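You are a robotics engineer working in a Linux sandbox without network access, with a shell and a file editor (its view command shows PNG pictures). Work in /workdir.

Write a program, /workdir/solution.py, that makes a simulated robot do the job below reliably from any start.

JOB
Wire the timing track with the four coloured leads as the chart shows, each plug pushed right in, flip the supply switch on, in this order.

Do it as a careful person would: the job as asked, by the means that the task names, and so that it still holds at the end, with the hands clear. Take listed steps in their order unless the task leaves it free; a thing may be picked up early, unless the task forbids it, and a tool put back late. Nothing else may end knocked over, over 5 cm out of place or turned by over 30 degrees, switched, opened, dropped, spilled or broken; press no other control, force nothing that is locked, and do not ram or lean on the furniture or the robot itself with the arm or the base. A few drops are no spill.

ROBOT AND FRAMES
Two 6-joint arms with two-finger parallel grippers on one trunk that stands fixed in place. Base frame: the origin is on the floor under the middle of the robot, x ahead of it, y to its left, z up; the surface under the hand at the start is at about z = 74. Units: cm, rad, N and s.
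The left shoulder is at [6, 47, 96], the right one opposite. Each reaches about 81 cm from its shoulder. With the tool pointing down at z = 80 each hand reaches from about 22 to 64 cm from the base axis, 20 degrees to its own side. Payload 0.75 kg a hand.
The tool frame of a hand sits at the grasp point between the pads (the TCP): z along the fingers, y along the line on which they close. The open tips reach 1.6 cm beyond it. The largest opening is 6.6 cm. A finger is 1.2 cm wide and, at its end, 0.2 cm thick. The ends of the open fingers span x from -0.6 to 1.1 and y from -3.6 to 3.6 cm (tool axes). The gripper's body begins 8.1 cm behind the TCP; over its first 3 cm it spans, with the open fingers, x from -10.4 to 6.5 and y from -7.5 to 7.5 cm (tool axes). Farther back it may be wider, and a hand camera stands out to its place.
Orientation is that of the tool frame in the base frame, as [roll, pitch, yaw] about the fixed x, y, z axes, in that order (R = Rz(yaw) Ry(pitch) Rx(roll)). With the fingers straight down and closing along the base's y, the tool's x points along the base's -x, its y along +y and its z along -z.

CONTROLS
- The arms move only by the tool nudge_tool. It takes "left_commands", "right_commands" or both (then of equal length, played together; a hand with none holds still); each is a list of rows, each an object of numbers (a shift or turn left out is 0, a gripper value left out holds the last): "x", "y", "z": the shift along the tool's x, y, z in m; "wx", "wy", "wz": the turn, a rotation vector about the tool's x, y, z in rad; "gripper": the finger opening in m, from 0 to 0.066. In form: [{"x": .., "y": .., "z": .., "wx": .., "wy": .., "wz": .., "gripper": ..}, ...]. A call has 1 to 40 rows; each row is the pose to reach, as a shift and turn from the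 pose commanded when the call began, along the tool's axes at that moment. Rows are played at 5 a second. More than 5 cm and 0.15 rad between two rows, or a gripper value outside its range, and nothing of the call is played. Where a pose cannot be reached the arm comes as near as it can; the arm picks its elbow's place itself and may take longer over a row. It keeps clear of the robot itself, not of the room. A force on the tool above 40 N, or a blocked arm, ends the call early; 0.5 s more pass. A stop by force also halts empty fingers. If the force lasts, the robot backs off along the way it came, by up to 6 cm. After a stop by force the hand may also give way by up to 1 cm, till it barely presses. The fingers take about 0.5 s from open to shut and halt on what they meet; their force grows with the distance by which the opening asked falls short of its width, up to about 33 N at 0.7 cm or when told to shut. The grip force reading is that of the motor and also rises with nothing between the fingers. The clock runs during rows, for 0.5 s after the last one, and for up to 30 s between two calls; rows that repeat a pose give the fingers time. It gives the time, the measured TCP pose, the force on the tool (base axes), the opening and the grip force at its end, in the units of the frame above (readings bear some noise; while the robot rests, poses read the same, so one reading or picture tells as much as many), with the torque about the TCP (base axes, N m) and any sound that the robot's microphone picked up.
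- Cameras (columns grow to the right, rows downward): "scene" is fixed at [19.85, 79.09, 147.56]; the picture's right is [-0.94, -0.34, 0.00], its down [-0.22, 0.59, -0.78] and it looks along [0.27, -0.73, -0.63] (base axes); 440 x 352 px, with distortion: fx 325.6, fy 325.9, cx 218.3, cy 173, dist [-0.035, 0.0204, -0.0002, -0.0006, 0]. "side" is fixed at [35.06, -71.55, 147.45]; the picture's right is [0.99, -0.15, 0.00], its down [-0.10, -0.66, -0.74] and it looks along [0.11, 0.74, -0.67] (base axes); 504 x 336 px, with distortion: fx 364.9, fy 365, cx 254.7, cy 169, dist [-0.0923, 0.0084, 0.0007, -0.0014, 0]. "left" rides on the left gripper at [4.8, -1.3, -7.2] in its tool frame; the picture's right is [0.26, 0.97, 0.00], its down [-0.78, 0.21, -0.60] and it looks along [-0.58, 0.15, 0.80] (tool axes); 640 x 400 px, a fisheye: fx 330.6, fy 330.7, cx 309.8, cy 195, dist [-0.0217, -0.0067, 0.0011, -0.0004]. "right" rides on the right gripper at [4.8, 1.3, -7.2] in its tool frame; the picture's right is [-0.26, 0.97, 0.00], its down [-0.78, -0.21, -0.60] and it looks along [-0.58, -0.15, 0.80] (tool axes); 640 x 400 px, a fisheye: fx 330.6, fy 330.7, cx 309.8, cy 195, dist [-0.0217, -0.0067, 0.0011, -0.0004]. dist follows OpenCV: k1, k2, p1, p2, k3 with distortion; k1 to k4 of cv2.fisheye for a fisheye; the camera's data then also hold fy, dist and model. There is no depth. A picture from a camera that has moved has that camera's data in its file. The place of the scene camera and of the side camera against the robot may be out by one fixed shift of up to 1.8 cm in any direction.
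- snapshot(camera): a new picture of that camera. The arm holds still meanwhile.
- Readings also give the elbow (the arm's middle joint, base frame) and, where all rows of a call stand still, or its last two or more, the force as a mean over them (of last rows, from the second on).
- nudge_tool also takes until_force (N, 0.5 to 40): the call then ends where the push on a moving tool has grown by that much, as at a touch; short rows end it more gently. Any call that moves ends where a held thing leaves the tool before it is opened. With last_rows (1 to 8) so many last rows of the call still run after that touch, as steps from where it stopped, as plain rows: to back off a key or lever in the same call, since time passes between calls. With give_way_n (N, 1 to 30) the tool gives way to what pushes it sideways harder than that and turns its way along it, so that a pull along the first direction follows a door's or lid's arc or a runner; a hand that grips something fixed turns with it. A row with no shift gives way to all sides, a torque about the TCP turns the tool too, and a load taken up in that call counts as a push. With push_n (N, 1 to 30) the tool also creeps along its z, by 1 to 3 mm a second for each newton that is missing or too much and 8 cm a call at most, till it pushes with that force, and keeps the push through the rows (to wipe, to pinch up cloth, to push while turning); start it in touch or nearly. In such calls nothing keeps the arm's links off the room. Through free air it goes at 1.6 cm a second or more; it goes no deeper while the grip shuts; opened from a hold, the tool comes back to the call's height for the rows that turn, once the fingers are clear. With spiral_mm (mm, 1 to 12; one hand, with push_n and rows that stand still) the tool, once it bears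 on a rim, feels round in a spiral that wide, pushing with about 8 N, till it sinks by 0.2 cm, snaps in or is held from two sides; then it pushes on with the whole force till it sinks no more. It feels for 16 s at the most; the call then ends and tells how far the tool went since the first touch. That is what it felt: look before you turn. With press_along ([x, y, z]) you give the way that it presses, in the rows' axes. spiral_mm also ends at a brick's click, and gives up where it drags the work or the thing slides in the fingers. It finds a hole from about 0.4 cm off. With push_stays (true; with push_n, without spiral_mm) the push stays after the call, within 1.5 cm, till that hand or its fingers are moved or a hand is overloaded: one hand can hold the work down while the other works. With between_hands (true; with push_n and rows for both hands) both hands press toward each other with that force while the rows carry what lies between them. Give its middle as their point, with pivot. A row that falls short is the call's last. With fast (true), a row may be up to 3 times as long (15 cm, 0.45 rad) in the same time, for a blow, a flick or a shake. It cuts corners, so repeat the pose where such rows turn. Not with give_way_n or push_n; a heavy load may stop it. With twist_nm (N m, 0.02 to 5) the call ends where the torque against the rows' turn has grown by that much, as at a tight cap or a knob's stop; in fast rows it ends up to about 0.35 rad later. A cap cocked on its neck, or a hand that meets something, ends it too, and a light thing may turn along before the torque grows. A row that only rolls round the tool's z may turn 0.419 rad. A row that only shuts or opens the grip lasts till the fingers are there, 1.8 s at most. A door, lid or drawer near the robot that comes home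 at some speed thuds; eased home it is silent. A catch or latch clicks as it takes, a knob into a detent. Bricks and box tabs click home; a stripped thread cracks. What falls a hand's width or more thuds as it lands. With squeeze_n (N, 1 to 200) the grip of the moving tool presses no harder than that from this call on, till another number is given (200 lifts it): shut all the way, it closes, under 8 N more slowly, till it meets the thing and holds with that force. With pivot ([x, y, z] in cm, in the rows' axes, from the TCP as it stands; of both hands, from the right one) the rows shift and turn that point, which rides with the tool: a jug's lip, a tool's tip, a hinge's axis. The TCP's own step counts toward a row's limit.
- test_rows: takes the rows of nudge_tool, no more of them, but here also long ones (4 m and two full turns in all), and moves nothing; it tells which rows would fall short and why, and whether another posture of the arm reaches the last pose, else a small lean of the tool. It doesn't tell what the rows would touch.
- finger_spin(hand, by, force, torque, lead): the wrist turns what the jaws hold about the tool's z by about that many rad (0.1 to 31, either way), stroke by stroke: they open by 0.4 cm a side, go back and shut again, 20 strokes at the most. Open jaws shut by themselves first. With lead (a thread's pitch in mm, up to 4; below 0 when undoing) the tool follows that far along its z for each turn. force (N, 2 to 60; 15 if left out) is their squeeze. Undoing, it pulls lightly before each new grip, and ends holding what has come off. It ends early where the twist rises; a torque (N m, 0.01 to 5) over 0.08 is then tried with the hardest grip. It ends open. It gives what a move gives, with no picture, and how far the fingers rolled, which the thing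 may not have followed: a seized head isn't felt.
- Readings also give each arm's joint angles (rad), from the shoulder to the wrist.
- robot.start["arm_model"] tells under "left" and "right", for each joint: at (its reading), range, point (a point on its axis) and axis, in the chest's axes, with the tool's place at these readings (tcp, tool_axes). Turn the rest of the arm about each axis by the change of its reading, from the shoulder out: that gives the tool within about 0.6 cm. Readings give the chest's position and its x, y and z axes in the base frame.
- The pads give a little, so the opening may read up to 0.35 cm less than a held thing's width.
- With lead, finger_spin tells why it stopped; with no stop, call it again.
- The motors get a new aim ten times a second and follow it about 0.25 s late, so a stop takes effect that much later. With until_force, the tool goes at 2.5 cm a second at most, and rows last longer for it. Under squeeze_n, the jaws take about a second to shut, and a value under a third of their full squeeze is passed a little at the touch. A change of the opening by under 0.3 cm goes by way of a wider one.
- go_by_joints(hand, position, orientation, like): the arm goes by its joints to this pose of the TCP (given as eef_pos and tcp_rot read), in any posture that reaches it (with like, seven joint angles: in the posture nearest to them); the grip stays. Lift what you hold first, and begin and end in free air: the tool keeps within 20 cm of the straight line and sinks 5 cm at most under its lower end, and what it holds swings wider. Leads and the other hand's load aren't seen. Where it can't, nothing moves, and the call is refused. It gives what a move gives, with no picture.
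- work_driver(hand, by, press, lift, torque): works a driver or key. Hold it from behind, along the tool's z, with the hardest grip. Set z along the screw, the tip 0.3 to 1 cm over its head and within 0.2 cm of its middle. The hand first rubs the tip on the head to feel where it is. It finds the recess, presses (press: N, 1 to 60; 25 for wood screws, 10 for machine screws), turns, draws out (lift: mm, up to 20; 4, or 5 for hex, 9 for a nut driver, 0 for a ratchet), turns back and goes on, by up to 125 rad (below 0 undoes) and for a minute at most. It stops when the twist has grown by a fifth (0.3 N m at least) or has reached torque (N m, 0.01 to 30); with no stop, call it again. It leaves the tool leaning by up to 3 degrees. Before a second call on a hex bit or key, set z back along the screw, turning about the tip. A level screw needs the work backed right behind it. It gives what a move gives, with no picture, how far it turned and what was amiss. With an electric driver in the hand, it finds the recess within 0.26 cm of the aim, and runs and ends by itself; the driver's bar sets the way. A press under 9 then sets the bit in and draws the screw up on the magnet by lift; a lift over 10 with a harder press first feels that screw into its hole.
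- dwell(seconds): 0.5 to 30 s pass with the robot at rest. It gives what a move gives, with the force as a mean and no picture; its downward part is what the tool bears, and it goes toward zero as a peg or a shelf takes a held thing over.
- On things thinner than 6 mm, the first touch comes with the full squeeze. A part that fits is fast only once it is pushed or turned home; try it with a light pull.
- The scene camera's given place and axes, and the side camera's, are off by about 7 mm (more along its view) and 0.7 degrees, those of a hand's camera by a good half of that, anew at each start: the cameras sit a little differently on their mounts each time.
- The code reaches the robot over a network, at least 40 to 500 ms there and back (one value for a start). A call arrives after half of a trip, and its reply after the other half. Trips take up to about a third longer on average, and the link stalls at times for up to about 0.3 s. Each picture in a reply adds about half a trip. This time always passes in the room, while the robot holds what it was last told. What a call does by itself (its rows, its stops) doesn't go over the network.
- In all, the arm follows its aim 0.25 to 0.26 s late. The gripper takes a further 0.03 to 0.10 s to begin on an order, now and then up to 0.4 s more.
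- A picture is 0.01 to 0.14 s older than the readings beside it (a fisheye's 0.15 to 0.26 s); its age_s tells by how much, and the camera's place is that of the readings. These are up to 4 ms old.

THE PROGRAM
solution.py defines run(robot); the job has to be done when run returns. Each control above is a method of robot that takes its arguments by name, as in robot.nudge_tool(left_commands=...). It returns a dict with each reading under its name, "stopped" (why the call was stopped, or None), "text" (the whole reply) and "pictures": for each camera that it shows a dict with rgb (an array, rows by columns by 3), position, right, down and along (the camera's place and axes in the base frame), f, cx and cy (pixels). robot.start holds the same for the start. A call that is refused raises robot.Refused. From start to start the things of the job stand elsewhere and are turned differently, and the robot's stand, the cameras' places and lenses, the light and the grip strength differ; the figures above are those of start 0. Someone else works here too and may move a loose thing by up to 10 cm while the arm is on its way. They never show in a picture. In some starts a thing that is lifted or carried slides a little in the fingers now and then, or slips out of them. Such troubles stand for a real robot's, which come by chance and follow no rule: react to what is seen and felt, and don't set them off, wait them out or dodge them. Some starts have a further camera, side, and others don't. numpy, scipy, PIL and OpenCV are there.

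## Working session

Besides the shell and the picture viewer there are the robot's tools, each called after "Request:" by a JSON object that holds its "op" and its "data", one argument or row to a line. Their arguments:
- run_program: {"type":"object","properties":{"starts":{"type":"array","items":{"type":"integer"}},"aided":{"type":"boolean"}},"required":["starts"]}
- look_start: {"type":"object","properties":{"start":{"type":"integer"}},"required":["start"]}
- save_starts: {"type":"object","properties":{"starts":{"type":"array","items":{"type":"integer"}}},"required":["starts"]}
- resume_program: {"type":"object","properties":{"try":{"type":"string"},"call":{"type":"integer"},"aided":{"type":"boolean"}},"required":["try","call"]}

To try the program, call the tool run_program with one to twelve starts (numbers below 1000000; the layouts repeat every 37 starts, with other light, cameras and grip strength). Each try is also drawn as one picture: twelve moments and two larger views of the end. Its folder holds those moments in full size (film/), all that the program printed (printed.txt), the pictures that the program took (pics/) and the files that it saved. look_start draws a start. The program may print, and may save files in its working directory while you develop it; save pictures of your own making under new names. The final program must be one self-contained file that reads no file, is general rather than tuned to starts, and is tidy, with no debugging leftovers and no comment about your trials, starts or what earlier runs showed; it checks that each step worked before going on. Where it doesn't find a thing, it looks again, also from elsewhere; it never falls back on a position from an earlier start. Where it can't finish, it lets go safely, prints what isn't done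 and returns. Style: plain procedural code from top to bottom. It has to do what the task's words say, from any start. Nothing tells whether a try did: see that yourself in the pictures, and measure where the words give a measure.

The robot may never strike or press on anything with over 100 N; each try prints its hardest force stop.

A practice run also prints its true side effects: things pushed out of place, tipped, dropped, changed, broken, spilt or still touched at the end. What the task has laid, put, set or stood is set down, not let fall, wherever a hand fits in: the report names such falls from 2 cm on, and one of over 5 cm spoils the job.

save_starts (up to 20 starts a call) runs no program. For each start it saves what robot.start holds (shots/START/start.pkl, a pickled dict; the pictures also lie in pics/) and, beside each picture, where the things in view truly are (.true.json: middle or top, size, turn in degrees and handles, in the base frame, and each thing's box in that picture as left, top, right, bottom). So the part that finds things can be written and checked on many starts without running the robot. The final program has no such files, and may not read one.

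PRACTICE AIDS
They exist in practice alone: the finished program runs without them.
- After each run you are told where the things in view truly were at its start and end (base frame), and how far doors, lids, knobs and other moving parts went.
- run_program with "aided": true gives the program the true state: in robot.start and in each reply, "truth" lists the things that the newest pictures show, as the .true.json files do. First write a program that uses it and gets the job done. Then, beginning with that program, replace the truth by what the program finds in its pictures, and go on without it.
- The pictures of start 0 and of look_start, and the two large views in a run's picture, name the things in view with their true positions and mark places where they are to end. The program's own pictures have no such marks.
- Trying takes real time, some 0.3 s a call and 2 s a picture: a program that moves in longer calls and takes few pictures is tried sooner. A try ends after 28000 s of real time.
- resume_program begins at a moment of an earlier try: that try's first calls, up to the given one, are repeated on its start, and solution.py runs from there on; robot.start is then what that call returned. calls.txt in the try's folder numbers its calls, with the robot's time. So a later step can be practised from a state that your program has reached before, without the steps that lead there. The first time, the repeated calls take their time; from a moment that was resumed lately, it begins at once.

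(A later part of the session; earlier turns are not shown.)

Request:
{"op": "run_program", "data": {
  "starts": [826,827,828,829,830,831,832,833,834,835,844,847]
}}

```text
start 826: the program ran to its end; ended at 670 s after 376 calls; force stops 0; side effects: none; picture: runs/050_start826/film.png
truly, at the start (base frame, cm): yellow lead middle [32.7, -5.0, 74.7]; yellow plug middle [32.2, 20.1, 74.6], turned -172.0 degrees; yellow plug middle [30.5, -30.0, 74.6], turned -8.0 degrees; black lead middle [30.2, 4.1, 74.2]; black plug middle [33.6, 28.7, 74.6], turned -7.0 degrees; black plug middle [26.6, -20.4, 74.6], turned -8.0 degrees; red lead middle [45.5, -3.8, 74.2]; red plug middle [41.3, 21.0, 74.6], turned 9.0 degrees; red plug middle [49.0, -28.8, 74.6], turned 3.0 degrees; green lead middle [50.8, -1.0, 74.3]; green plug middle [54.1, 23.5, 74.6], turned -2.0 degrees; green plug middle [42.3, -24.1, 74.6], turned -16.0 degrees; supply switch middle [59.1, -13.0, 81.5], turned to -12.0 degrees (shut -12.0, open 12.0)
truly, at the end (base frame, cm): yellow lead middle [41.9, 16.5, 76.2]; yellow plug middle [55.2, 26.5, 78.0], turned 90.0 degrees; yellow plug middle [53.7, 5.6, 78.0], turned -91.0 degrees; black lead middle [40.7, -6.3, 76.0]; black plug middle [53.5, 0.9, 78.1], turned -95.0 degrees; black plug middle [53.5, -13.0, 78.0], turned 90.0 degrees; red lead middle [46.2, -9.0, 75.7]; red plug middle [53.7, 10.4, 78.0], turned -88.0 degrees; red plug middle [55.2, -27.5, 78.0], turned 90.0 degrees; green lead middle [42.1, 27.0, 75.7]; green plug middle [55.2, 38.0, 78.0], turned -89.0 degrees; green plug middle [53.7, 15.2, 78.0], turned 89.0 degrees; supply switch middle [58.9, -13.0, 81.5], turned to 12.0 degrees (shut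 -12.0, open 12.0); playmat middle [58.5, -43.3, 76.0], its own corners [[51.8, -34.4, 74.5], [50.1, -51.7, 74.5], [62.9, -49.3, 74.5], [63.8, -34.4, 74.5]], 27% lying open; mat tray middle [58.5, -43.5, 75.7], turned -90.0 degrees
truly, parts that move: supply switch turns from -12 (shut) to 12 (open) degrees: -12 at the start, -12 to 12 on the way, 12 at the end

start 827: the program ran to its end; ended at 639 s after 373 calls; force stops 0; side effects: none; picture: runs/050_start827/film.png
truly, at the start (base frame, cm): yellow lead middle [27.9, 8.7, 74.2]; yellow plug middle [28.7, 33.9, 74.6], turned -2.0 degrees; yellow plug middle [27.1, -16.6, 74.6], turned -2.0 degrees; black lead middle [34.9, 12.7, 74.2]; black plug middle [38.9, 37.4, 74.6], turned -9.0 degrees; black plug middle [30.9, -12.0, 74.6], turned -9.0 degrees; red lead middle [36.5, -8.5, 74.2]; red plug middle [38.9, 16.7, 74.6], turned -6.0 degrees; red plug middle [34.1, -33.6, 74.6], turned -6.0 degrees; green lead middle [48.1, 12.5, 74.2]; green plug middle [45.2, 37.5, 74.6], turned 6.0 degrees; green plug middle [50.9, -12.6, 74.6], turned 6.0 degrees; supply switch middle [59.1, -13.0, 81.5], turned to -12.0 degrees (shut -12.0, open 12.0); playmat middle [58.5, -43.3, 76.0], its own corners [[51.8, -34.4, 74.5], [50.1, -51.7, 74.5], [62.9, -49.3, 74.5], [63.8, -34.4, 74.5]], 27% lying open; mat tray middle [58.5, -43.5, 75.7], turned -90.0 degrees
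truly, at the end (base frame, cm): yellow lead middle [41.9, 16.8, 75.8]; yellow plug middle [55.2, 26.5, 78.0], turned -90.0 degrees; yellow plug middle [53.7, 5.6, 78.0], turned 89.0 degrees; black lead middle [40.6, -6.1, 76.0]; black plug middle [53.5, 0.9, 78.0], turned -94.0 degrees; black plug middle [53.5, -13.0, 78.0], turned 87.0 degrees; red lead middle [46.2, -9.0, 75.7]; red plug middle [53.7, 10.4, 78.0], turned -90.0 degrees; red plug middle [55.2, -27.5, 78.0], turned 90.0 degrees; green lead middle [42.2, 26.0, 75.7]; green plug middle [55.1, 38.0, 78.0], turned -90.0 degrees; green plug middle [53.7, 15.2, 78.0], turned 92.0 degrees; supply switch middle [58.9, -13.0, 81.5], turned to 12.0 degrees (shut -12.0, open 12.0); playmat middle [58.5, -43.3, 76.0], its own corners [[51.8, -34.4, 74.5], [50.1, -51.7, 74.5], [62.9, -49.3, 74.5], [63.8, -34.4, 74.5]], 27% lying open; mat tray middle [58.5, -43.5, 75.7], turned -90.0 degrees
truly, parts that move: supply switch turns from -12 (shut) to 12 (open) degrees: -12 at the start, -12 to 12 on the way, 12 at the end

start 828: the program ran to its end; ended at 539 s after 361 calls; force stops 0; side effects: none; picture: runs/050_start828/film.png
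truly, at the start (base frame, cm): yellow lead middle [29.3, 1.5, 74.2]; yellow plug middle [28.7, 26.7, 74.6], turned 2.0 degrees; yellow plug middle [30.0, -23.8, 74.6], turned 2.0 degrees; black lead middle [35.0, 13.6, 74.2]; black plug middle [34.2, 38.6, 74.6], turned 2.0 degrees; black plug middle [35.8, -11.4, 74.6], turned 2.0 degrees; red lead middle [44.7, 3.7, 74.2]; red plug middle [50.1, 28.3, 74.6], turned -12.0 degrees; red plug middle [39.3, -21.0, 74.6], turned -12.0 degrees; green lead middle [46.2, 13.8, 74.3]; green plug middle [41.4, 38.5, 74.6], turned 11.0 degrees; green plug middle [51.2, -11.0, 74.6], turned 11.0 degrees; supply switch middle [59.1, -8.0, 81.5], turned to -12.0 degrees (shut -12.0, open 12.0)
truly, at the end (base frame, cm): yellow lead middle [41.9, 21.9, 75.8]; yellow plug middle [55.2, 31.5, 78.0], turned -90.0 degrees; yellow plug middle [53.7, 10.6, 78.0], turned 88.0 degrees; black lead middle [40.7, -1.1, 75.9]; black plug middle [53.5, 5.8, 78.0], turned -90.0 degrees; black plug middle [53.5, -8.0, 78.0], turned 87.0 degrees; red lead middle [46.2, -3.8, 75.7]; red plug middle [53.7, 15.4, 78.0], turned -90.0 degrees; red plug middle [55.2, -22.5, 78.0], turned 90.0 degrees; green lead middle [42.1, 31.9, 75.8]; green plug middle [55.2, 43.0, 78.0], turned -90.0 degrees; green plug middle [53.7, 20.2, 78.0], turned 89.0 degrees; supply switch middle [58.9, -8.0, 81.5], turned to 12.0 degrees (shut -12.0, open 12.0); playmat middle [58.5, -38.3, 76.0], its own corners [[51.8, -29.4, 74.5], [50.1, -46.7, 74.5], [62.9, -44.3, 74.5], [63.8, -29.4, 74.5]], 27% lying open; mat tray middle [58.5, -38.5, 75.7], turned -90.0 degrees
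truly, parts that move: supply switch turns from -12 (shut) to 12 (open) degrees: -12 at the start, -12 to 12 on the way, 12 at the end

start 829: the program ran to its end; ended at 625 s after 405 calls; force stops 0; side effects: none; picture: runs/050_start829/film.png
truly, at the start (base frame, cm): yellow lead middle [23.3, 7.2, 74.2]; yellow plug middle [24.0, 32.4, 74.6], turned -1.0 degrees; yellow plug middle [22.7, -18.1, 74.6], turned -1.0 degrees; black lead middle [32.0, 8.7, 74.2]; black plug middle [34.1, 33.7, 74.6], turned -5.0 degrees; black plug middle [29.9, -16.2, 74.6], turned -5.0 degrees; red lead middle [38.8, -9.1, 74.2]; red plug middle [34.0, 15.5, 74.6], turned 9.0 degrees; red plug middle [42.2, -33.9, 74.6], turned 2.0 degrees; green lead middle [40.8, -4.4, 74.3]; green plug middle [42.6, 20.6, 74.6], turned -7.0 degrees; green plug middle [36.9, -29.0, 74.6], turned -10.0 degrees; supply switch middle [54.1, -18.0, 81.5], turned to -12.0 degrees (shut -12.0, open 12.0)
truly, at the end (base frame, cm): yellow lead middle [36.9, 11.8, 75.9]; yellow plug middle [50.2, 21.5, 78.0], turned -90.0 degrees; yellow plug middle [48.7, 0.6, 78.0], turned -89.0 degrees; black lead middle [35.6, -11.4, 76.1]; black plug middle [48.4, -4.2, 78.0], turned -92.0 degrees; black plug middle [48.5, -18.0, 78.0], turned 88.0 degrees; red lead middle [41.2, -14.0, 75.6]; red plug middle [48.7, 5.4, 78.0], turned -89.0 degrees; red plug middle [50.2, -32.5, 78.0], turned 90.0 degrees; green lead middle [37.5, 23.1, 75.7]; green plug middle [50.2, 33.0, 78.0], turned -90.0 degrees; green plug middle [48.7, 10.2, 78.0], turned 89.0 degrees; supply switch middle [53.9, -18.0, 81.5], turned to 12.0 degrees (shut -12.0, open 12.0); playmat middle [53.5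, -48.3, 76.0], its own corners [[46.8, -39.4, 74.5], [45.1, -56.7, 74.5], [57.9, -54.3, 74.5], [58.8, -39.4, 74.5]], 27% lying open; mat tray middle [53.5, -48.5, 75.7], turned -90.0 degrees
truly, parts that move: supply switch turns from -12 (shut) to 12 (open) degrees: -12 at the start, -12 to 12 on the way, 12 at the end

start 830: the program ran to its end; ended at 775 s after 486 calls; force stops 1, the hardest at 40 N; side effects: none; picture: runs/050_start830/film.png
truly, at the start (base frame, cm): yellow lead middle [25.1, 6.4, 74.2]; yellow plug middle [24.2, 31.6, 74.6], turned 2.0 degrees; yellow plug middle [26.1, -18.8, 74.6], turned 2.0 degrees; black lead middle [31.1, 15.1, 74.2]; black plug middle [35.4, 39.7, 74.6], turned -10.0 degrees; black plug middle [26.9, -9.6, 74.6], turned -10.0 degrees; red lead middle [38.1, -3.0, 74.2]; red plug middle [36.3, 22.2, 74.6], turned 4.0 degrees; red plug middle [39.9, -28.1, 74.6], turned 4.0 degrees; green lead middle [44.8, 14.2, 74.2]; green plug middle [47.5, 39.3, 74.6], turned -6.0 degrees; green plug middle [42.1, -10.9, 74.6], turned -6.0 degrees; supply switch middle [54.1, -13.0, 81.5], turned to -12.0 degrees (shut -12.0, open 12.0)
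truly, at the end (base frame, cm): yellow lead middle [37.0, 16.9, 75.8]; yellow plug middle [50.2, 26.5, 78.0], turned -90.0 degrees; yellow plug middle [48.7, 5.6, 78.0], turned 88.0 degrees; black lead middle [35.8, -6.7, 75.6]; black plug middle [48.5, 0.8, 77.9], turned -86.0 degrees; black plug middle [48.4, -13.0, 78.0], turned 88.0 degrees; red lead middle [41.2, -9.0, 75.8]; red plug middle [48.7, 10.4, 78.0], turned -91.0 degrees; red plug middle [50.2, -27.5, 78.0], turned 90.0 degrees; green lead middle [37.4, 25.4, 75.7]; green plug middle [50.2, 38.0, 78.0], turned -92.0 degrees; green plug middle [48.7, 15.2, 78.0], turned 91.0 degrees; supply switch middle [53.9, -13.0, 81.5], turned to 12.0 degrees (shut -12.0, open 12.0); playmat middle [53.5, -43.3, 76.0], its own corners [[46.8, -34.4, 74.5], [45.1, -51.7, 74.5], [57.9, -49.3, 74.5], [58.8, -34.4, 74.5]], 27% lying open; mat tray middle [53.5, -43.5, 75.7], turned -90.0 degrees
truly, parts that move: supply switch turns from -12 (shut) to 12 (open) degrees: -12 at the start, -12 to 12 on the way, 12 at the end

start 831: the program ran to its end; ended at 819 s after 429 calls; force stops 0; side effects: none; picture: runs/050_start831/film.png
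truly, at the start (base frame, cm): yellow lead middle [29.7, -3.7, 74.2]; yellow plug middle [26.1, 21.3, 74.6], turned 8.0 degrees; yellow plug middle [33.4, -28.7, 74.6], turned 8.0 degrees; black lead middle [34.8, 6.5, 74.2]; black plug middle [34.3, 31.5, 74.6], turned 1.0 degrees; black plug middle [35.4, -18.5, 74.6], turned 1.0 degrees; red lead middle [50.3, 13.6, 74.3]; red plug middle [54.7, 38.3, 74.6], turned -11.0 degrees; red plug middle [46.1, -10.9, 74.6], turned 0.0 degrees; green lead middle [47.4, 8.6, 74.2]; green plug middle [42.6, 33.3, 74.6], turned 11.0 degrees; green plug middle [52.4, -16.2, 74.6], turned 10.0 degrees; supply switch middle [59.1, -13.0, 81.5], turned to -12.0 degrees (shut -12.0, open 12.0)
truly, at the end (base frame, cm): yellow lead middle [42.0, 16.4, 75.8]; yellow plug middle [55.2, 26.5, 78.0], turned -90.0 degrees; yellow plug middle [53.7, 5.6, 78.0], turned 91.0 degrees; black lead middle [40.7, -5.8, 75.8]; black plug middle [53.5, 0.8, 77.9], turned -89.0 degrees; black plug middle [53.5, -13.0, 78.0], turned 90.0 degrees; red lead middle [46.3, -8.8, 75.6]; red plug middle [53.7, 10.4, 78.0], turned -89.0 degrees; red plug middle [55.2, -27.5, 78.0], turned 90.0 degrees; green lead middle [47.6, 21.7, 75.8]; green plug middle [55.2, 38.0, 78.0], turned -90.0 degrees; green plug middle [53.7, 15.2, 78.0], turned 86.0 degrees; supply switch middle [58.9, -13.0, 81.5], turned to 12.0 degrees (shut -12.0, open 12.0); playmat middle [58.5, -43.3, 76.0], its own corners [[51.8, -34.4, 74.5], [50.1, -51.7, 74.5], [62.9, -49.3, 74.5], [63.8, -34.4, 74.5]], 27% lying open; mat tray middle [58.5, -43.5, 75.7], turned -90.0 degrees
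truly, parts that move: supply switch turns from -12 (shut) to 12 (open) degrees: -12 at the start, -12 to 12 on the way, 12 at the end

start 832: the program ran to its end; ended at 579 s after 402 calls; force stops 0; side effects: none; picture: runs/050_start832/film.png
truly, at the start (base frame, cm): yellow lead middle [25.9, -7.6, 74.2]; yellow plug middle [25.0, 17.7, 74.6], turned 2.0 degrees; yellow plug middle [26.8, -32.8, 74.6], turned 2.0 degrees; black lead middle [34.9, 12.7, 74.2]; black plug middle [33.5, 37.7, 74.6], turned 3.0 degrees; black plug middle [36.3, -12.2, 74.6], turned 3.0 degrees; red lead middle [41.7, -2.3, 74.2]; red plug middle [42.7, 22.9, 74.6], turned -4.0 degrees; red plug middle [40.9, -27.4, 74.6], turned -2.0 degrees; green lead middle [46.6, 12.2, 74.2]; green plug middle [46.2, 37.3, 74.6], turned -5.0 degrees; green plug middle [45.9, -12.8, 74.6], turned -9.0 degrees; supply switch middle [54.1, -13.0, 81.5], turned to -12.0 degrees (shut -12.0, open 12.0)
truly, at the end (base frame, cm): yellow lead middle [36.9, 16.9, 75.8]; yellow plug middle [50.2, 26.5, 78.0], turned -90.0 degrees; yellow plug middle [48.7, 5.6, 78.0], turned 90.0 degrees; black lead middle [35.7, -5.7, 75.9]; black plug middle [48.5, 0.9, 78.0], turned -93.0 degrees; black plug middle [48.5, -13.0, 78.0], turned 88.0 degrees; red lead middle [41.1, -8.9, 75.7]; red plug middle [48.6, 10.4, 78.0], turned -90.0 degrees; red plug middle [50.2, -27.5, 78.0], turned 90.0 degrees; green lead middle [37.7, 24.2, 75.6]; green plug middle [50.2, 38.0, 78.0], turned -90.0 degrees; green plug middle [48.7, 15.2, 78.0], turned 91.0 degrees; supply switch middle [53.9, -13.0, 81.5], turned to 12.0 degrees (shut -12.0, open 12.0); playmat middle [53.5,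 -43.3, 76.0], its own corners [[46.8, -34.4, 74.5], [45.1, -51.7, 74.5], [57.9, -49.3, 74.5], [58.8, -34.4, 74.5]], 27% lying open; mat tray middle [53.5, -43.5, 75.7], turned -90.0 degrees
truly, parts that move: supply switch turns from -12 (shut) to 12 (open) degrees: -12 at the start, -12 to 12 on the way, 12 at the end

start 833: the program ran to its end; ended at 627 s after 437 calls; force stops 0; side effects: none; picture: runs/050_start833/film.png
truly, at the start (base frame, cm): yellow lead middle [27.7, 1.8, 74.2]; yellow plug middle [26.3, 27.0, 74.6], turned 3.0 degrees; yellow plug middle [29.1, -23.4, 74.6], turned 3.0 degrees; black lead middle [37.8, 16.7, 74.2]; black plug middle [40.0, 41.6, 74.6], turned -5.0 degrees; black plug middle [35.7, -8.2, 74.6], turned -5.0 degrees; red lead middle [48.7, 2.7, 74.2]; red plug middle [55.9, 26.4, 74.6], turned -34.0 degrees; red plug middle [47.8, -22.4, 74.6], turned -1.0 degrees; green lead middle [49.2, 14.1, 74.3]; green plug middle [45.3, 38.5, 74.6], turned -6.0 degrees; green plug middle [52.1, -10.3, 74.6], turned -9.0 degrees; supply switch middle [59.1, -8.0, 81.5], turned to -12.0 degrees (shut -12.0, open 12.0)
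truly, at the end (base frame, cm): yellow lead middle [41.9, 21.8, 75.8]; yellow plug middle [55.2, 31.5, 78.0], turned -90.0 degrees; yellow plug middle [53.7, 10.6, 78.0], turned 88.0 degrees; black lead middle [40.8, -1.5, 75.8]; black plug middle [53.5, 5.8, 78.0], turned -91.0 degrees; black plug middle [53.5, -8.0, 78.0], turned 89.0 degrees; red lead middle [46.3, -3.7, 75.6]; red plug middle [53.7, 15.4, 78.0], turned -91.0 degrees; red plug middle [55.2, -22.5, 78.0], turned 90.0 degrees; green lead middle [42.2, 31.5, 75.8]; green plug middle [55.2, 43.0, 78.0], turned -89.0 degrees; green plug middle [53.7, 20.2, 78.0], turned 90.0 degrees; supply switch middle [58.9, -8.0, 81.5], turned to 12.0 degrees (shut -12.0, open 12.0); playmat middle [58.5, -38.3, 76.0], its own corners [[51.8, -29.4, 74.5], [50.1, -46.7, 74.5], [62.9, -44.3, 74.5], [63.8, -29.4, 74.5]], 27% lying open; mat tray middle [58.5, -38.5, 75.7], turned -90.0 degrees
truly, parts that move: supply switch turns from -12 (shut) to 12 (open) degrees: -12 at the start, -12 to 12 on the way, 12 at the end

start 834: the program ran to its end; ended at 668 s after 416 calls; force stops 0; side effects: none; picture: runs/050_start834/film.png
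truly, at the start (base frame, cm): yellow lead middle [27.2, -1.1, 74.2]; yellow plug middle [23.9, 24.0, 74.6], turned 7.0 degrees; yellow plug middle [30.4, -26.1, 74.6], turned 7.0 degrees; black lead middle [41.1, -1.5, 74.3]; black plug middle [43.5, 23.3, 74.7], turned -10.0 degrees; black plug middle [38.2, -26.4, 74.6], turned -7.0 degrees; red lead middle [44.9, 9.6, 74.2]; red plug middle [43.5, 34.5, 74.6], turned 2.0 degrees; red plug middle [45.3, -15.4, 74.6], turned -2.0 degrees; green lead middle [42.8, 15.3, 74.8]; green plug middle [49.0, 39.3, 74.6], turned -19.0 degrees; green plug middle [39.3, -9.4, 74.6], turned -10.0 degrees; supply switch middle [54.1, -13.0, 81.5], turned to -12.0 degrees (shut -12.0, open 12.0); playmat middle [53.5, -43.3, 76.0], its own corners [[46.8, -34.4, 74.5], [45.1, -51.7, 74.5], [57.9, -49.3, 74.5], [58.8, -34.4, 74.5]], 27% lying open
truly, at the end (base frame, cm): yellow lead middle [36.9, 16.7, 75.8]; yellow plug middle [50.1, 26.5, 78.0], turned -90.0 degrees; yellow plug middle [48.7, 5.6, 78.0], turned 89.0 degrees; black lead middle [40.7, -2.9, 75.6]; black plug middle [48.5, 0.9, 77.9], turned -90.0 degrees; black plug middle [48.5, -13.1, 78.0], turned 91.0 degrees; red lead middle [41.1, -8.6, 75.8]; red plug middle [48.7, 10.4, 78.0], turned -87.0 degrees; red plug middle [50.2, -27.5, 78.0], turned 90.0 degrees; green lead middle [37.2, 27.1, 75.7]; green plug middle [50.2, 38.0, 78.0], turned -89.0 degrees; green plug middle [48.7, 15.2, 78.0], turned 93.0 degrees; supply switch middle [53.9, -13.0, 81.5], turned to 12.0 degrees (shut -12.0, open 12.0); playmat middle [53.5, -43.3, 76.0], its own corners [[46.8, -34.4, 74.5], [45.1, -51.7, 74.5], [57.9, -49.3, 74.5], [58.8, -34.4, 74.5]], 27% lying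 open; mat tray middle [53.5, -43.5, 75.7], turned -90.0 degrees
truly, parts that move: supply switch turns from -12 (shut) to 12 (open) degrees: -12 at the start, -12 to 12 on the way, 12 at the end

start 835: the program ran to its end; ended at 622 s after 344 calls; force stops 0; side effects: none; picture: runs/050_start835/film.png
truly, at the start (base frame, cm): yellow lead middle [33.7, -5.6, 74.3]; yellow plug middle [29.3, 18.7, 74.7], turned 11.0 degrees; yellow plug middle [35.4, -30.5, 74.6], turned 4.0 degrees; black lead middle [30.0, 2.3, 74.2]; black plug middle [33.6, 26.9, 74.6], turned -7.0 degrees; black plug middle [26.8, -22.4, 74.6], turned -8.0 degrees; red lead middle [51.2, 1.9, 74.3]; red plug middle [50.8, 26.8, 74.6], turned 10.0 degrees; red plug middle [50.5, -23.0, 74.6], turned 8.0 degrees; green lead middle [49.8, -0.3, 74.2]; green plug middle [45.5, 24.2, 74.6], turned 9.0 degrees; green plug middle [55.1, -24.8, 74.6], turned 6.0 degrees; supply switch middle [59.1, -13.0, 81.5], turned to -12.0 degrees (shut -12.0, open 12.0)
truly, at the end (base frame, cm): yellow lead middle [41.9, 16.8, 75.9]; yellow plug middle [55.1, 26.5, 78.0], turned -90.0 degrees; yellow plug middle [53.7, 5.6, 78.0], turned 89.0 degrees; black lead middle [40.7, -6.3, 75.9]; black plug middle [53.5, 0.9, 78.0], turned -92.0 degrees; black plug middle [53.5, -13.0, 78.0], turned 89.0 degrees; red lead middle [46.1, -8.9, 75.8]; red plug middle [53.7, 10.4, 78.0], turned -90.0 degrees; red plug middle [55.2, -27.5, 78.0], turned 90.0 degrees; green lead middle [42.1, 26.9, 75.7]; green plug middle [55.2, 38.0, 78.0], turned -90.0 degrees; green plug middle [53.7, 15.2, 78.0], turned 89.0 degrees; supply switch middle [58.9, -13.0, 81.5], turned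 to 12.0 degrees (shut -12.0, open 12.0); playmat middle [58.5, -43.3, 76.0], its own corners [[51.8, -34.4, 74.5], [50.1, -51.7, 74.5], [62.9, -49.3, 74.5], [63.8, -34.4, 74.5]], 27% lying open; mat tray middle [58.5, -43.5, 75.7], turned -90.0 degrees
truly, parts that move: supply switch turns from -12 (shut) to 12 (open) degrees: -12 at the start, -12 to 12 on the way, 12 at the end

start 844: the program ran to its end; ended at 815 s after 526 calls; force stops 0; side effects: none; picture: runs/050_start844/film.png
truly, at the start (base frame, cm): yellow lead middle [23.2, 8.9, 74.2]; yellow plug middle [22.8, 34.1, 74.6], turned 1.0 degrees; yellow plug middle [23.7, -16.3, 74.6], turned 1.0 degrees; black lead middle [32.7, 12.9, 74.2]; black plug middle [34.8, 37.8, 74.6], turned -5.0 degrees; black plug middle [30.7, -12.0, 74.6], turned -5.0 degrees; red lead middle [39.1, -4.9, 74.2]; red plug middle [34.3, 19.7, 74.6], turned 4.0 degrees; red plug middle [44.8, -29.3, 74.6], turned 8.0 degrees; green lead middle [38.6, -5.2, 74.3]; green plug middle [38.3, 20.1, 74.6], turned 3.0 degrees; green plug middle [39.3, -30.4, 74.6], turned 1.0 degrees; supply switch middle [54.1, -13.0, 81.5], turned to -12.0 degrees (shut -12.0, open 12.0)
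truly, at the end (base frame, cm): yellow lead middle [36.9, 16.6, 75.8]; yellow plug middle [50.2, 26.5, 78.0], turned -90.0 degrees; yellow plug middle [48.7, 5.6, 78.0], turned -91.0 degrees; black lead middle [35.6, -6.4, 75.9]; black plug middle [48.5, 0.8, 78.0], turned -93.0 degrees; black plug middle [48.5, -13.0, 78.0], turned 90.0 degrees; red lead middle [41.5, -9.4, 75.7]; red plug middle [48.7, 10.4, 78.0], turned -90.0 degrees; red plug middle [50.2, -27.5, 78.0], turned 91.0 degrees; green lead middle [37.1, 27.1, 75.8]; green plug middle [50.1, 38.0, 78.0], turned -90.0 degrees; green plug middle [48.7, 15.2, 78.0], turned 89.0 degrees; supply switch middle [53.9, -13.0, 81.5], turned to 12.0 degrees (shut -12.0, open 12.0); playmat middle [53.5, -43.3, 76.0], its own corners [[46.8, -34.4, 74.5], [45.1, -51.7, 74.5], [57.9, -49.3, 74.5], [58.8, -34.4, 74.5]], 27% lying open; mat tray middle [53.5, -43.5, 75.7], turned -90.0 degrees
truly, parts that move: supply switch turns from -12 (shut) to 12 (open) degrees: -12 at the start, -12 to 12 on the way, 12 at the end

start 847: the program ran to its end; ended at 640 s after 440 calls; force stops 0; side effects: none; picture: runs/050_start847/film.png
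truly, at the start (base frame, cm): yellow lead middle [21.7, 7.9, 74.2]; yellow plug middle [22.0, 33.2, 74.6], turned -1.0 degrees; yellow plug middle [21.4, -17.3, 74.6], turned -1.0 degrees; black lead middle [32.8, 13.6, 74.3]; black plug middle [35.3, 38.4, 74.6], turned -8.0 degrees; black plug middle [31.4, -11.1, 74.6], turned 4.0 degrees; red lead middle [32.5, 2.2, 74.3]; red plug middle [36.3, 27.0, 74.6], turned -10.0 degrees; red plug middle [29.2, -22.7, 74.6], turned -9.0 degrees; green lead middle [42.3, -0.4, 74.2]; green plug middle [47.7, 24.3, 74.6], turned -12.0 degrees; green plug middle [36.9, -25.0, 74.6], turned -12.0 degrees; supply switch middle [54.1, -13.0, 81.5], turned to -12.0 degrees (shut -12.0, open 12.0)
truly, at the end (base frame, cm): yellow lead middle [36.8, 16.9, 76.3]; yellow plug middle [50.2, 26.5, 78.0], turned -90.0 degrees; yellow plug middle [48.7, 5.7, 78.0], turned 86.0 degrees; black lead middle [35.7, -6.5, 75.7]; black plug middle [48.5, 0.9, 78.0], turned -92.0 degrees; black plug middle [48.5, -13.0, 78.0], turned 99.0 degrees; red lead middle [40.8, -9.0, 76.5]; red plug middle [48.7, 10.4, 78.0], turned -90.0 degrees; red plug middle [50.2, -27.5, 78.0], turned 90.0 degrees; green lead middle [37.1, 27.0, 75.8]; green plug middle [50.2, 38.0, 78.0], turned -89.0 degrees; green plug middle [48.7, 15.2, 78.0], turned 89.0 degrees; supply switch middle [54.0, -13.0, 81.5], turned to 12.0 degrees (shut -12.0, open 12.0); playmat middle [53.5, -43.3, 76.0], its own corners [[46.8, -34.4, 74.5], [45.2, -51.7, 74.5], [57.9, -49.3, 74.5], [58.9, -34.4, 74.5]], 27% lying open; mat tray middle [53.5, -43.5, 75.7], turned -90.0 degrees
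truly, parts that move: supply switch turns from -12 (shut) to 12 (open) degrees: -12 at the start, -12 to 12 on the way, 12 at the end
```

```bash
cd /workdir; for d in runs/050_*; do echo -n "$(basename $d):$(wc -c < $d/printed.txt) "; done; echo; ls runs/050_start830; grep -n -i "stop\|force" runs/050_start830/calls.txt | cut -c1-260 | head; head -3 runs/050_start830/calls.txt | cut -c1-260; ls runs/050_start830/pics | wc -l
```

```text
050_start826:0 050_start827:0 050_start828:0 050_start829:0 050_start830:0 050_start831:0 050_start832:0 050_start833:0 050_start834:0 050_start835:0 050_start844:0 050_start847:0 
calls.txt
film
film.png
pics
printed.txt
solution.py
1 1.1 s go_by_joints
2 2.1 s go_by_joints
3 4.4 s nudge_tool
338
```

View /workdir/runs/050_start830/film.png

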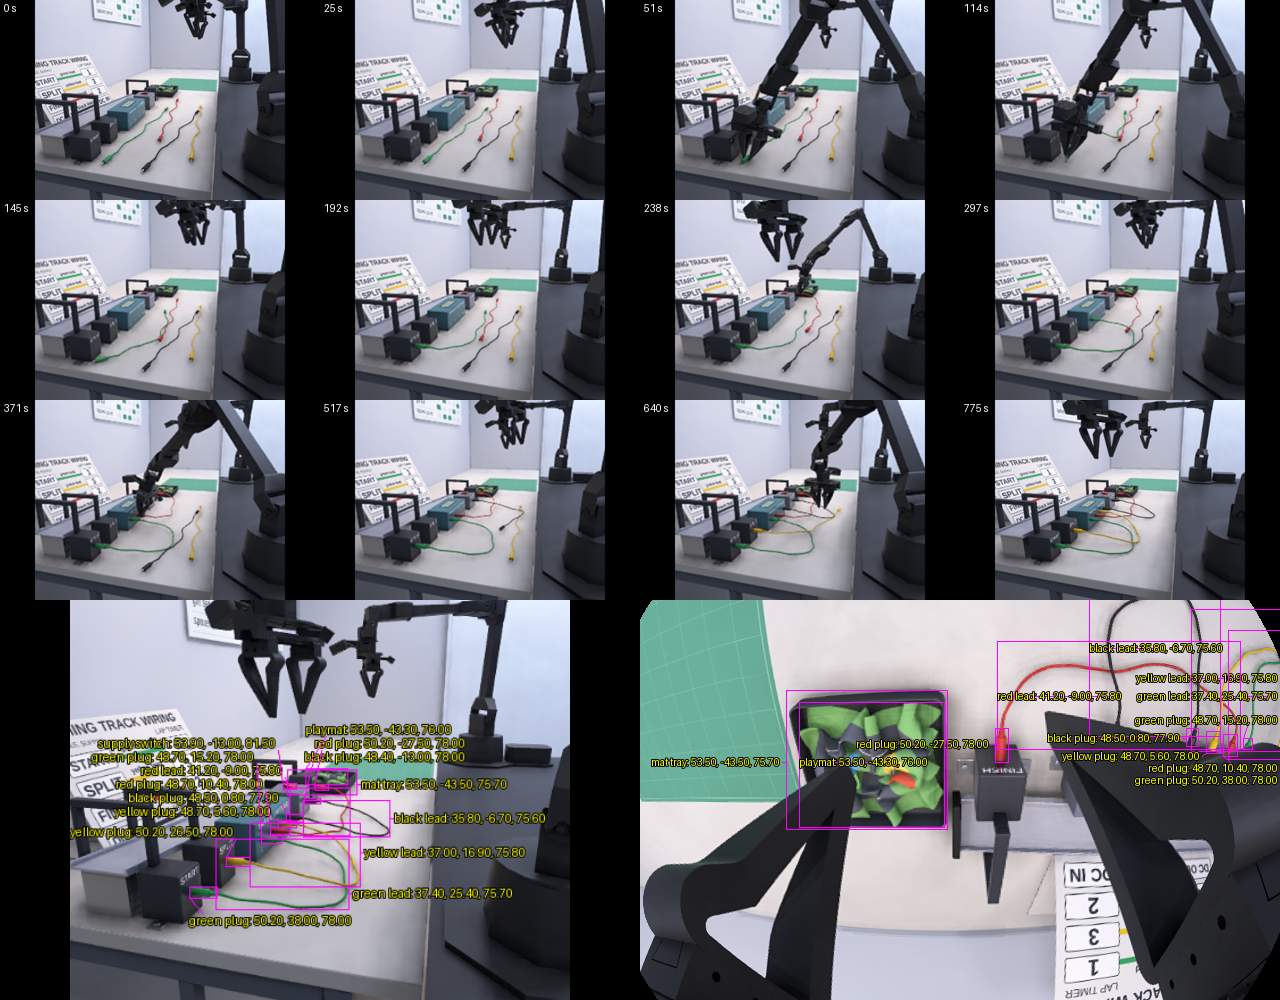

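View /workdir/runs/050_start847/film.png

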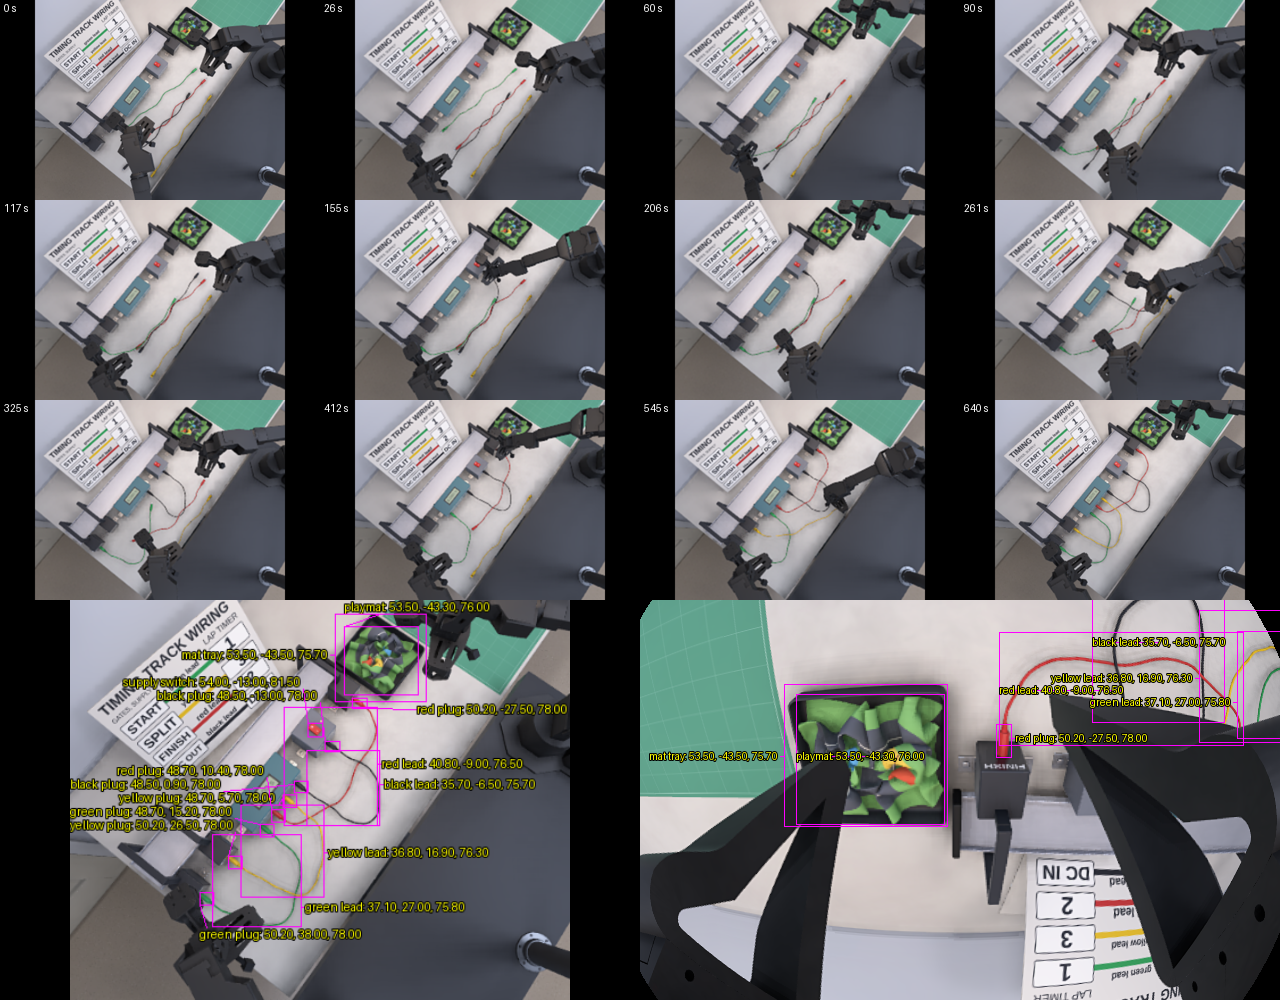

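```bash
cd /workdir; awk '$2>45 && $2<195' runs/050_start830/calls.txt | awk '{printf "%s:%s:%s ", $1,$2,substr($4,1,4)}'; echo; ls runs/050_start830/pics | grep png | head -60 | tr '\n' ' '; echo; sed -n 150,297p src/f_work.py | grep -v '#D$'
```

```text
31:45.1:nudg 32:45.2:snap 33:46.9:nudg 34:47.0:snap 35:48.9:nudg 36:49.0:snap 37:50.6:nudg 38:52.5:nudg 39:60.2:nudg 40:60.4:snap 41:62.2:nudg 42:62.4:snap 43:65.3:nudg 44:67.6:nudg 45:84.5:nudg 46:100.3:nudg 47:101.2:go_b 48:105.3:nudg 49:107.2:nudg 50:107.4:snap 51:114.3:nudg 52:115.2:go_b 53:116.2:nudg 54:117.7:nudg 55:119.6:nudg 56:121.2:nudg 57:128.0:nudg 58:128.2:snap 59:129.6:nudg 60:129.8:snap 61:131.2:nudg 62:131.3:snap 63:132.8:nudg 64:133.0:snap 65:136.2:nudg 66:136.4:snap 67:138.3:nudg 68:138.4:snap 69:140.1:nudg 70:140.3:snap 71:143.0:nudg 72:143.2:snap 73:145.2:nudg 74:145.3:snap 75:147.0:nudg 76:147.2:snap 77:150.1:nudg 78:154.0:nudg 79:154.1:snap 80:155.8:nudg 81:155.9:snap 82:157.8:nudg 83:157.9:snap 84:159.6:nudg 85:161.9:nudg 86:166.2:nudg 87:166.3:snap 88:168.2:nudg 89:168.3:snap 90:170.4:nudg 91:172.7:nudg 92:180.5:nudg 93:181.4:go_b 94:183.2:nudg 95:184.9:nudg 96:186.2:nudg 97:186.4:snap 98:189.7:nudg 99:189.9:snap 100:191.9:nudg 101:192.0:snap 102:193.7:nudg 103:193.9:snap 
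000_left.png 000_right.png 000_scene.png 000_side.png 006_left.png 008_left.png 012_right.png 014_right.png 017_right.png 020_left.png 023_left.png 025_left.png 030_right.png 032_right.png 035_right.png 039_left.png 041_left.png 043_left.png 049_left.png 051_left.png 063_left.png 074_left.png 076_left.png 078_left.png 080_left.png 083_left.png 085_left.png 087_left.png 089_right.png 092_right.png 094_right.png 098_left.png 100_left.png 102_left.png 107_left.png 109_left.png 118_left.png 120_left.png 123_left.png 125_left.png 129_right.png 131_right.png 134_right.png 137_right.png 139_right.png 143_right.png 146_right.png 149_right.png 158_right.png 160_right.png 162_right.png 164_right.png 167_left.png 169_left.png 171_left.png 176_left.png 179_left.png 182_left.png 185_left.png 188_left.png 

def socket_pose(socket, tilt, roll, back=0.0):
    """The tool when the plug that it holds is this far from home."""
    tip = socket_place(socket) + turn([roll, 0, 0]) @ (GRIP_POINT - [back, 0, 0.45])
    return tool_pose(tip, 0.0, tilt, roll)


def approaches(cell, socket):
    """The hands that reach a socket, each with a tilt and a roll toward its own side, the easiest first.

    Tilt and roll keep the elbow bent, without which a push goes astray. The hand needs room to sag as it pushes.
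    """
    def room(tool):
        return distance_to_obstacles(carry(tool, hand_points(NARROW)), set(cell.seated) - {socket}).min()

    ways = []
    for hand, tilt in product(cell.hands, TILTS):
        for roll in -hand.side * np.radians([0, 8, 16, 24, 32]):
            ahead, home, before = (socket_pose(socket, tilt, roll, back) for back in (-1.5, 0, 5))
            if room(home) > 0.7 and within_reach(cell, hand, ahead, home, before, margin=0.02):
                elbow, tight = posture(cell, hand, home)[2], room(socket_pose(socket, tilt - 0.07, roll)) < 0.5
                if elbow > 0.88:
                    cost = abs(roll) + 2 * abs(tilt - TILT) + 4 * max(1.1 - elbow, 0) + 0.5 * tight
                    ways.append((cost, (hand, tilt, roll)))
                if elbow > 1.1:
                    break
    return [way for _, way in sorted(ways, key=lambda way: way[0])]


def load_pose(cell, hand):
    return true_tool(cell, hand) @ hand.load.pose


def pin_place(cell, hand, socket):
    """Where the tip of the held plug's pin is, from the mouth of a socket."""
    return carry(load_pose(cell, hand), [PINS[hand.load.colour][0], 0, 0]) - socket_place(socket)


def fit_held_plug(view, tool, load):
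    """Lays the outline of a plug in the fingers on the picture: as it sat, or else as it may have slid and tipped."""
    def fit(pose, slide=(0, 0, 0), tip=0.0, flat=False):
        roll, pitch = np.arctan2(-pose[1, 2], pose[1, 1]), np.arctan2(-pose[2, 0], pose[0, 0])
        between_pads = (rigid(carry(pose, GRIP_POINT + slide) * [1, 0, 1], [0, pitch + tip, 0])
                        @ rigid(-GRIP_POINT, [0 if flat else roll, 0, 0]))
        pose, match = fit_plug(view, load.colour, tool @ between_pads, IN_HAND)
        return inv(tool) @ pose, match

    pose, match = fit(load.pose)
    if match > 0.8:
        return pose, match
    others = [fit(load.pose, [x, 0, z], tip, flat=True)
              for x, z, tip in product((-0.5, 0, 0.5), (-0.2, 0.3), (-0.4, -0.2, 0, 0.2))]
    others = [fit(other) for other, _ in sorted(others, key=lambda other: -other[1])[:6]]
    other, better = max(others, key=lambda other: other[1])
    return (other, better) if better > match + 0.1 else (pose, match)


def look_at_load(cell, hand):
    """Sees how the plug sits in the fingers, and where the hand is before the boxes. Tells whether it saw the plug."""
    check_hold(hand)
    view, load, tool = look(cell, hand), hand.load, true_tool(cell, hand)
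    pose, match = fit_held_plug(view, tool, load)
    if match > 0.55:
        load.pose = pose
    covered = shadow(view, [carry(tool @ load.pose, part) for part in plug_solids(load.colour)], margin=2)
    locate(cell, hand, view, covered | seated_shadow(cell, view))
    return match > 0.55


def aligned_pose(cell, hand, socket, depth):
    """The tool when its plug points straight into the socket, with the pin's tip this deep."""
    axes = load_pose(cell, hand)[:3, :3]
    home = rigid(socket_place(socket), turn(np.cross(axes[:, 0], [1, 0, 0])) @ axes) @ inv(hand.load.pose)
    joints = posture(cell, hand, home)
    if clearance(cell, home, NARROW) < 0.2 or ease(hand, joints) < -0.03 or joints[2] < 0.75:
        raise GiveUp("the plug sits badly in the fingers")
    return nudged(home, [depth - PINS[hand.load.colour][0], 0, 0])


def line_up(cell, hand, socket, aside):
    """Brings the pin's tip just before the socket, this far aside. It always comes from behind, for like friction."""
    offset = aside
    for _ in range(4):
        move(cell, hand, *(nudged(aligned_pose(cell, hand, socket, depth), offset) for depth in (-0.85, -0.2)),
             stride=0.25, free=False)
        miss = (pin_place(cell, hand, socket) - aside) * [0, 1, 1]
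        if norm(miss) < 0.14:
            return
        offset = offset - 0.6 * miss


def try_socket(cell, hand, socket):
    """Feels lightly for the socket with the pin and, once it has entered, pushes on. Tells whether it snapped in."""
    length = PINS[hand.load.colour][0]
    snapped = "snap" in press(cell, hand, [1, 0.5, 0.5], 8, push_n=5)
    for force in (12, 16):
        depth, *aside = pin_place(cell, hand, socket)
        if not snapped and 0.2 * length < depth < length + 0.1 and norm(aside) < 0.2 + 0.1 * depth:
            snapped = "snap" in press(cell, hand, [1, 0.45, 0.3], 3, push_n=force, spiral_mm=1)
    realign(cell, hand)
    return snapped


def next_aim(failures):
    """How far aside of where it's seen a socket most likely is, if the pin didn't enter at these places."""
    places = np.mgrid[0:1, -0.4:0.41:0.05, -0.4:0.41:0.05].reshape(3, -1).T
    odds = np.exp(-(norm(places, axis=1) / 0.21) ** 2)
    for failure in failures:
        odds *= 1 - 0.8 * np.exp(-(norm((places - failure)[:, 1:], axis=1) / 0.18) ** 2)
    return places[odds.argmax()]


def seat(cell, hand, socket):
    """Brings the plug that the hand holds before a socket home, and lets go of it."""
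    cell.unchecked.append(socket)
    failures = []
    while len(failures) < 6:
        move(cell, hand, aligned_pose(cell, hand, socket, -1.1), stride=0.6)
        if not look_at_load(cell, hand) and failures:
            break
        line_up(cell, hand, socket, next_aim(failures))
        if try_socket(cell, hand, socket):
            cell.seated[socket] = hand.load.colour
            return let_go(cell, hand)
        failures.append(pin_place(cell, hand, socket))
        shift(cell, hand, [-1.8 * failures[-1][0] - 1.1, 0, 0], 0.4, free=False)
    raise GiveUp(f"the plug doesn't go into {socket}")


def plug_in(cell, hand, plug, grip, socket, roll):
    """Takes a plug from the table and pushes it home in a socket."""
    pick(cell, hand, plug, grip)
    cell.misses[plug.colour] += 2
    move(cell, hand, *carrying_way(true_tool(cell, hand), socket_pose(socket, grip.tilt, roll, 4.0)))
    cell.misses[plug.colour] = 0
    if not look_at_load(cell, hand):
        shift(cell, hand, [-2, 0, 0])
        if not look_at_load(cell, hand):
            raise GiveUp("the plug has shifted in the fingers")
    seat(cell, hand, socket)
```

```bash
cd /workdir; python3 -c "
import cv2,numpy as np
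ims=[cv2.imread(f'runs/050_start830/pics/{n}_left.png') for n in ('049','051','063','074','109','118')]
for im,n in zip(ims,('049','051','063','074','109','118')): cv2.putText(im,n,(5,20),0,0.7,(0,255,255),2)
cv2.imwrite('view/s830.png',np.vstack([np.hstack(ims[i:i+2]) for i in (0,2,4)]))"; sed -n 1,149p src/f_work.py | grep -v '#D$'
```

```text
# ---------------------------------------------------------------- picking up and laying down

CARRY_HEIGHT = 5.1  # of the fingertips: just clear of the leads that are plugged in
IN_HAND = np.array([0.2, 0.06, 0.2, 0.2, 0.08, 0.015])
PLUG_WIDTHS, LEAD_WIDTHS = (0.9, 1.33), (0.12, 0.39)  # what the opening reads with them in the fingers
# How the fingers stand over a plug or lead: tilted ahead, rolled about it, turned against it, how open, how far ahead.
Grip = namedtuple("Grip", "tilt roll skew opening ahead", defaults=(0.0, 0.0, NARROW, 0.0))


def grip_pose(spot, grip, height=0.0):
    """The tool with the fingertips astride a spot, the lower one at this height over the table."""
    height += 0.54 * abs(np.sin(grip.tilt)) + grip.opening / 2 * abs(np.sin(grip.roll))
    return (rigid([*spot[:2, 3], height], [0, 0, heading(spot) + grip.skew])
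            @ tool_pose(np.array([grip.ahead, 0.45 * grip.roll, 0]), 0.0, grip.tilt, grip.roll))


def hover_pose(spot, grip):
    return grip_pose(spot, grip) @ rigid([0.8, 0, -7])


def can_grip(cell, hand, spot, grip, margin=0.0):
    return all(clearance(cell, tool, grip.opening) > 0.55 and ease(hand, posture(cell, hand, tool)) > margin
               for tool in (grip_pose(spot, grip), hover_pose(spot, grip)))


def touch_down(cell, hand, tool):
    """Lowers the hand to a pose on the table, and on until it no longer follows."""
    for depth in np.arange(0.25, 1.3, 0.25):
        move(cell, hand, nudged(tool, [0, 0, -depth]), stride=0.6, free=False)
        if true_tool(cell, hand)[2, 3] - tool[2, 3] + depth > 0.27:
            return


def reach_down(cell, hand, spot, grip, find):
    """Sets the open fingertips on the table astride a spot, which find(view, spot, close) sights anew on the way."""
    def sight(close):
        found = find(look_at_table(cell, hand), spot, close)
        if found is None or clearance(cell, grip_pose(found, grip), grip.opening) < 0.2:
            raise GiveUp("the lead doesn't lie as it did")
        return found

    travel(cell, hand, hover_pose(spot, grip), NARROW)
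    spot = sight(False)
    for _ in range(2):
        move(cell, hand, grip_pose(spot, grip, 1.8), stride=2.0, opening=grip.opening)
        spot = sight(True)
        touch_down(cell, hand, grip_pose(spot, grip))
        spot = sight(True)
        miss = step_between(grip_pose(spot, grip), true_tool(cell, hand))[:3] @ spot[:3, :3]
        if all(abs(miss) < [0.6, 0.26 * grip.opening, 0.6]):
            return spot
        shift(cell, hand, [0, 0, 3])
    raise GiveUp("the fingers don't come down astride the lead")


def take_hold(cell, hand, colour, pose, grip, widths):
    """Shuts the fingers on what lies between them at this pose and checks its width. Rolled, they sink as they shut."""
    if grip.roll:
        sink = 0.3 + (grip.opening - widths[1]) / 2 * abs(np.sin(grip.roll))
        shift(cell, hand, [0, 0, -sink], 0.15, opening=widths[1] + 0.25, free=False)
    tool = true_tool(cell, hand)
    hand.load = SimpleNamespace(colour=colour, pose=inv(tool) @ pose, origin=tool, widths=widths)
    set_opening(cell, hand, 0)
    check_hold(hand)


def check_hold(hand):
    if not hand.load.widths[0] < hand.width < hand.load.widths[1]:
        raise GiveUp(f"the {hand.name} fingers don't hold just what they should")


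def pick(cell, hand, plug, grip):
    """Grips a plug on the table from behind."""
    def find(view, spot, close):
        pose = spot @ rigid(-GRIP_POINT)
        for other in [] if close else spot_plugs(view, plug.colour):
            if norm(step_between(pose, other.pose) * [1, 1, 1, 0, 0, 5]) < 3:
                return other.pose @ rigid(GRIP_POINT)
        pose, match = fit_plug(view, plug.colour, pose, ON_TABLE * [1, 1, 3, 1, 1, 1])
        return pose @ rigid(GRIP_POINT) if match > (0.5 if close else 0.7) else None

    cell.misses[plug.colour] += 1
    spot = reach_down(cell, hand, plug.pose @ rigid(GRIP_POINT), grip, find)
    take_hold(cell, hand, plug.colour, spot @ rigid(-GRIP_POINT), grip, PLUG_WIDTHS)


def carrying_way(start, goal, height=CARRY_HEIGHT):
    """The poses by which a hand carries a lead: up, then low along the boxes, to above its goal."""
    first, last = carry(start, FINGER_TIP), carry(goal, FINGER_TIP)
    raised, above = nudged(start, [0, 0, height - first[2]]), nudged(goal, [0, 0, height - last[2]])
    return [raised, nudged(raised, [np.clip(first[0], -15, -10) - first[0], 0.15 * (last[1] - first[1]), 0]),
            nudged(above, [min(-10 - last[0], 0), 0, 0]), above]


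def lay_down(cell, hand, tool):
    """Sets down what the hand holds, with the tool at this pose."""
    if norm(step_between(true_tool(cell, hand), tool)) > 1:
        move(cell, hand, *carrying_way(true_tool(cell, hand), tool), nudged(tool, [0, 0, 1.5]))
        touch_down(cell, hand, tool)
    let_go(cell, hand)


def let_go(cell, hand):
    """Opens the fingers and lifts them off."""
    hand.load = None
    set_opening(cell, hand, max(hand.width, min(hand.width + 1.3, NARROW)))
    if true_tool(cell, hand)[2, 3] < 7:
        shift(cell, hand, -6 * true_tool(cell, hand)[:3, 2])


def recover(cell, hand):
    """After a step that failed: lays back what the hand still holds, or at least sets it down, and lifts it off."""
    tool = true_tool(cell, hand)
    tip = carry(tool, FINGER_TIP)
    if hand.load and hand.width > 0.12:
        for goal in (hand.load.origin, nudged(tool, [min(-9 - tip[0], 0), 0, 0.3 - tip[2]])):
            with suppress(GiveUp):
                return lay_down(cell, hand, goal)
    with suppress(GiveUp):
        let_go(cell, hand)


def lay_aside(cell, hand, plug, grip, spot):
    """Lays a plug where it's easier to take, or where the other hand can take it."""
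    pick(cell, hand, plug, grip)
    lay_down(cell, hand, grip_pose(spot, Grip(grip.tilt)))
    cell.misses[plug.colour], cell.on_top = 0, plug.colour


def pull_clear(cell, hand, colour, spot, grip, goal, height):
    """Takes a lead at a spot and draws it along at a height, so that its plug comes to lie free."""
    cell.pulled.append(spot)
    spot = reach_down(cell, hand, spot, grip, lambda view, near, close: find_lead(view, colour, near, close))
    take_hold(cell, hand, colour, spot, grip, LEAD_WIDTHS)
    raised = nudged(true_tool(cell, hand), [0, 0, height])
    move(cell, hand, raised, grip_pose(goal, grip, height), grip_pose(goal, grip, 0.5), stride=2.0)
    let_go(cell, hand)
    cell.misses[colour] = 0


# ---------------------------------------------------------------- plugging in

TILTS = [0.35, 0.4, 0.47, 0.25, 0.57]
IN_SOCKET = np.array([0.5, 0.03, 0.03, 0.2, 0.03, 0.02])
```

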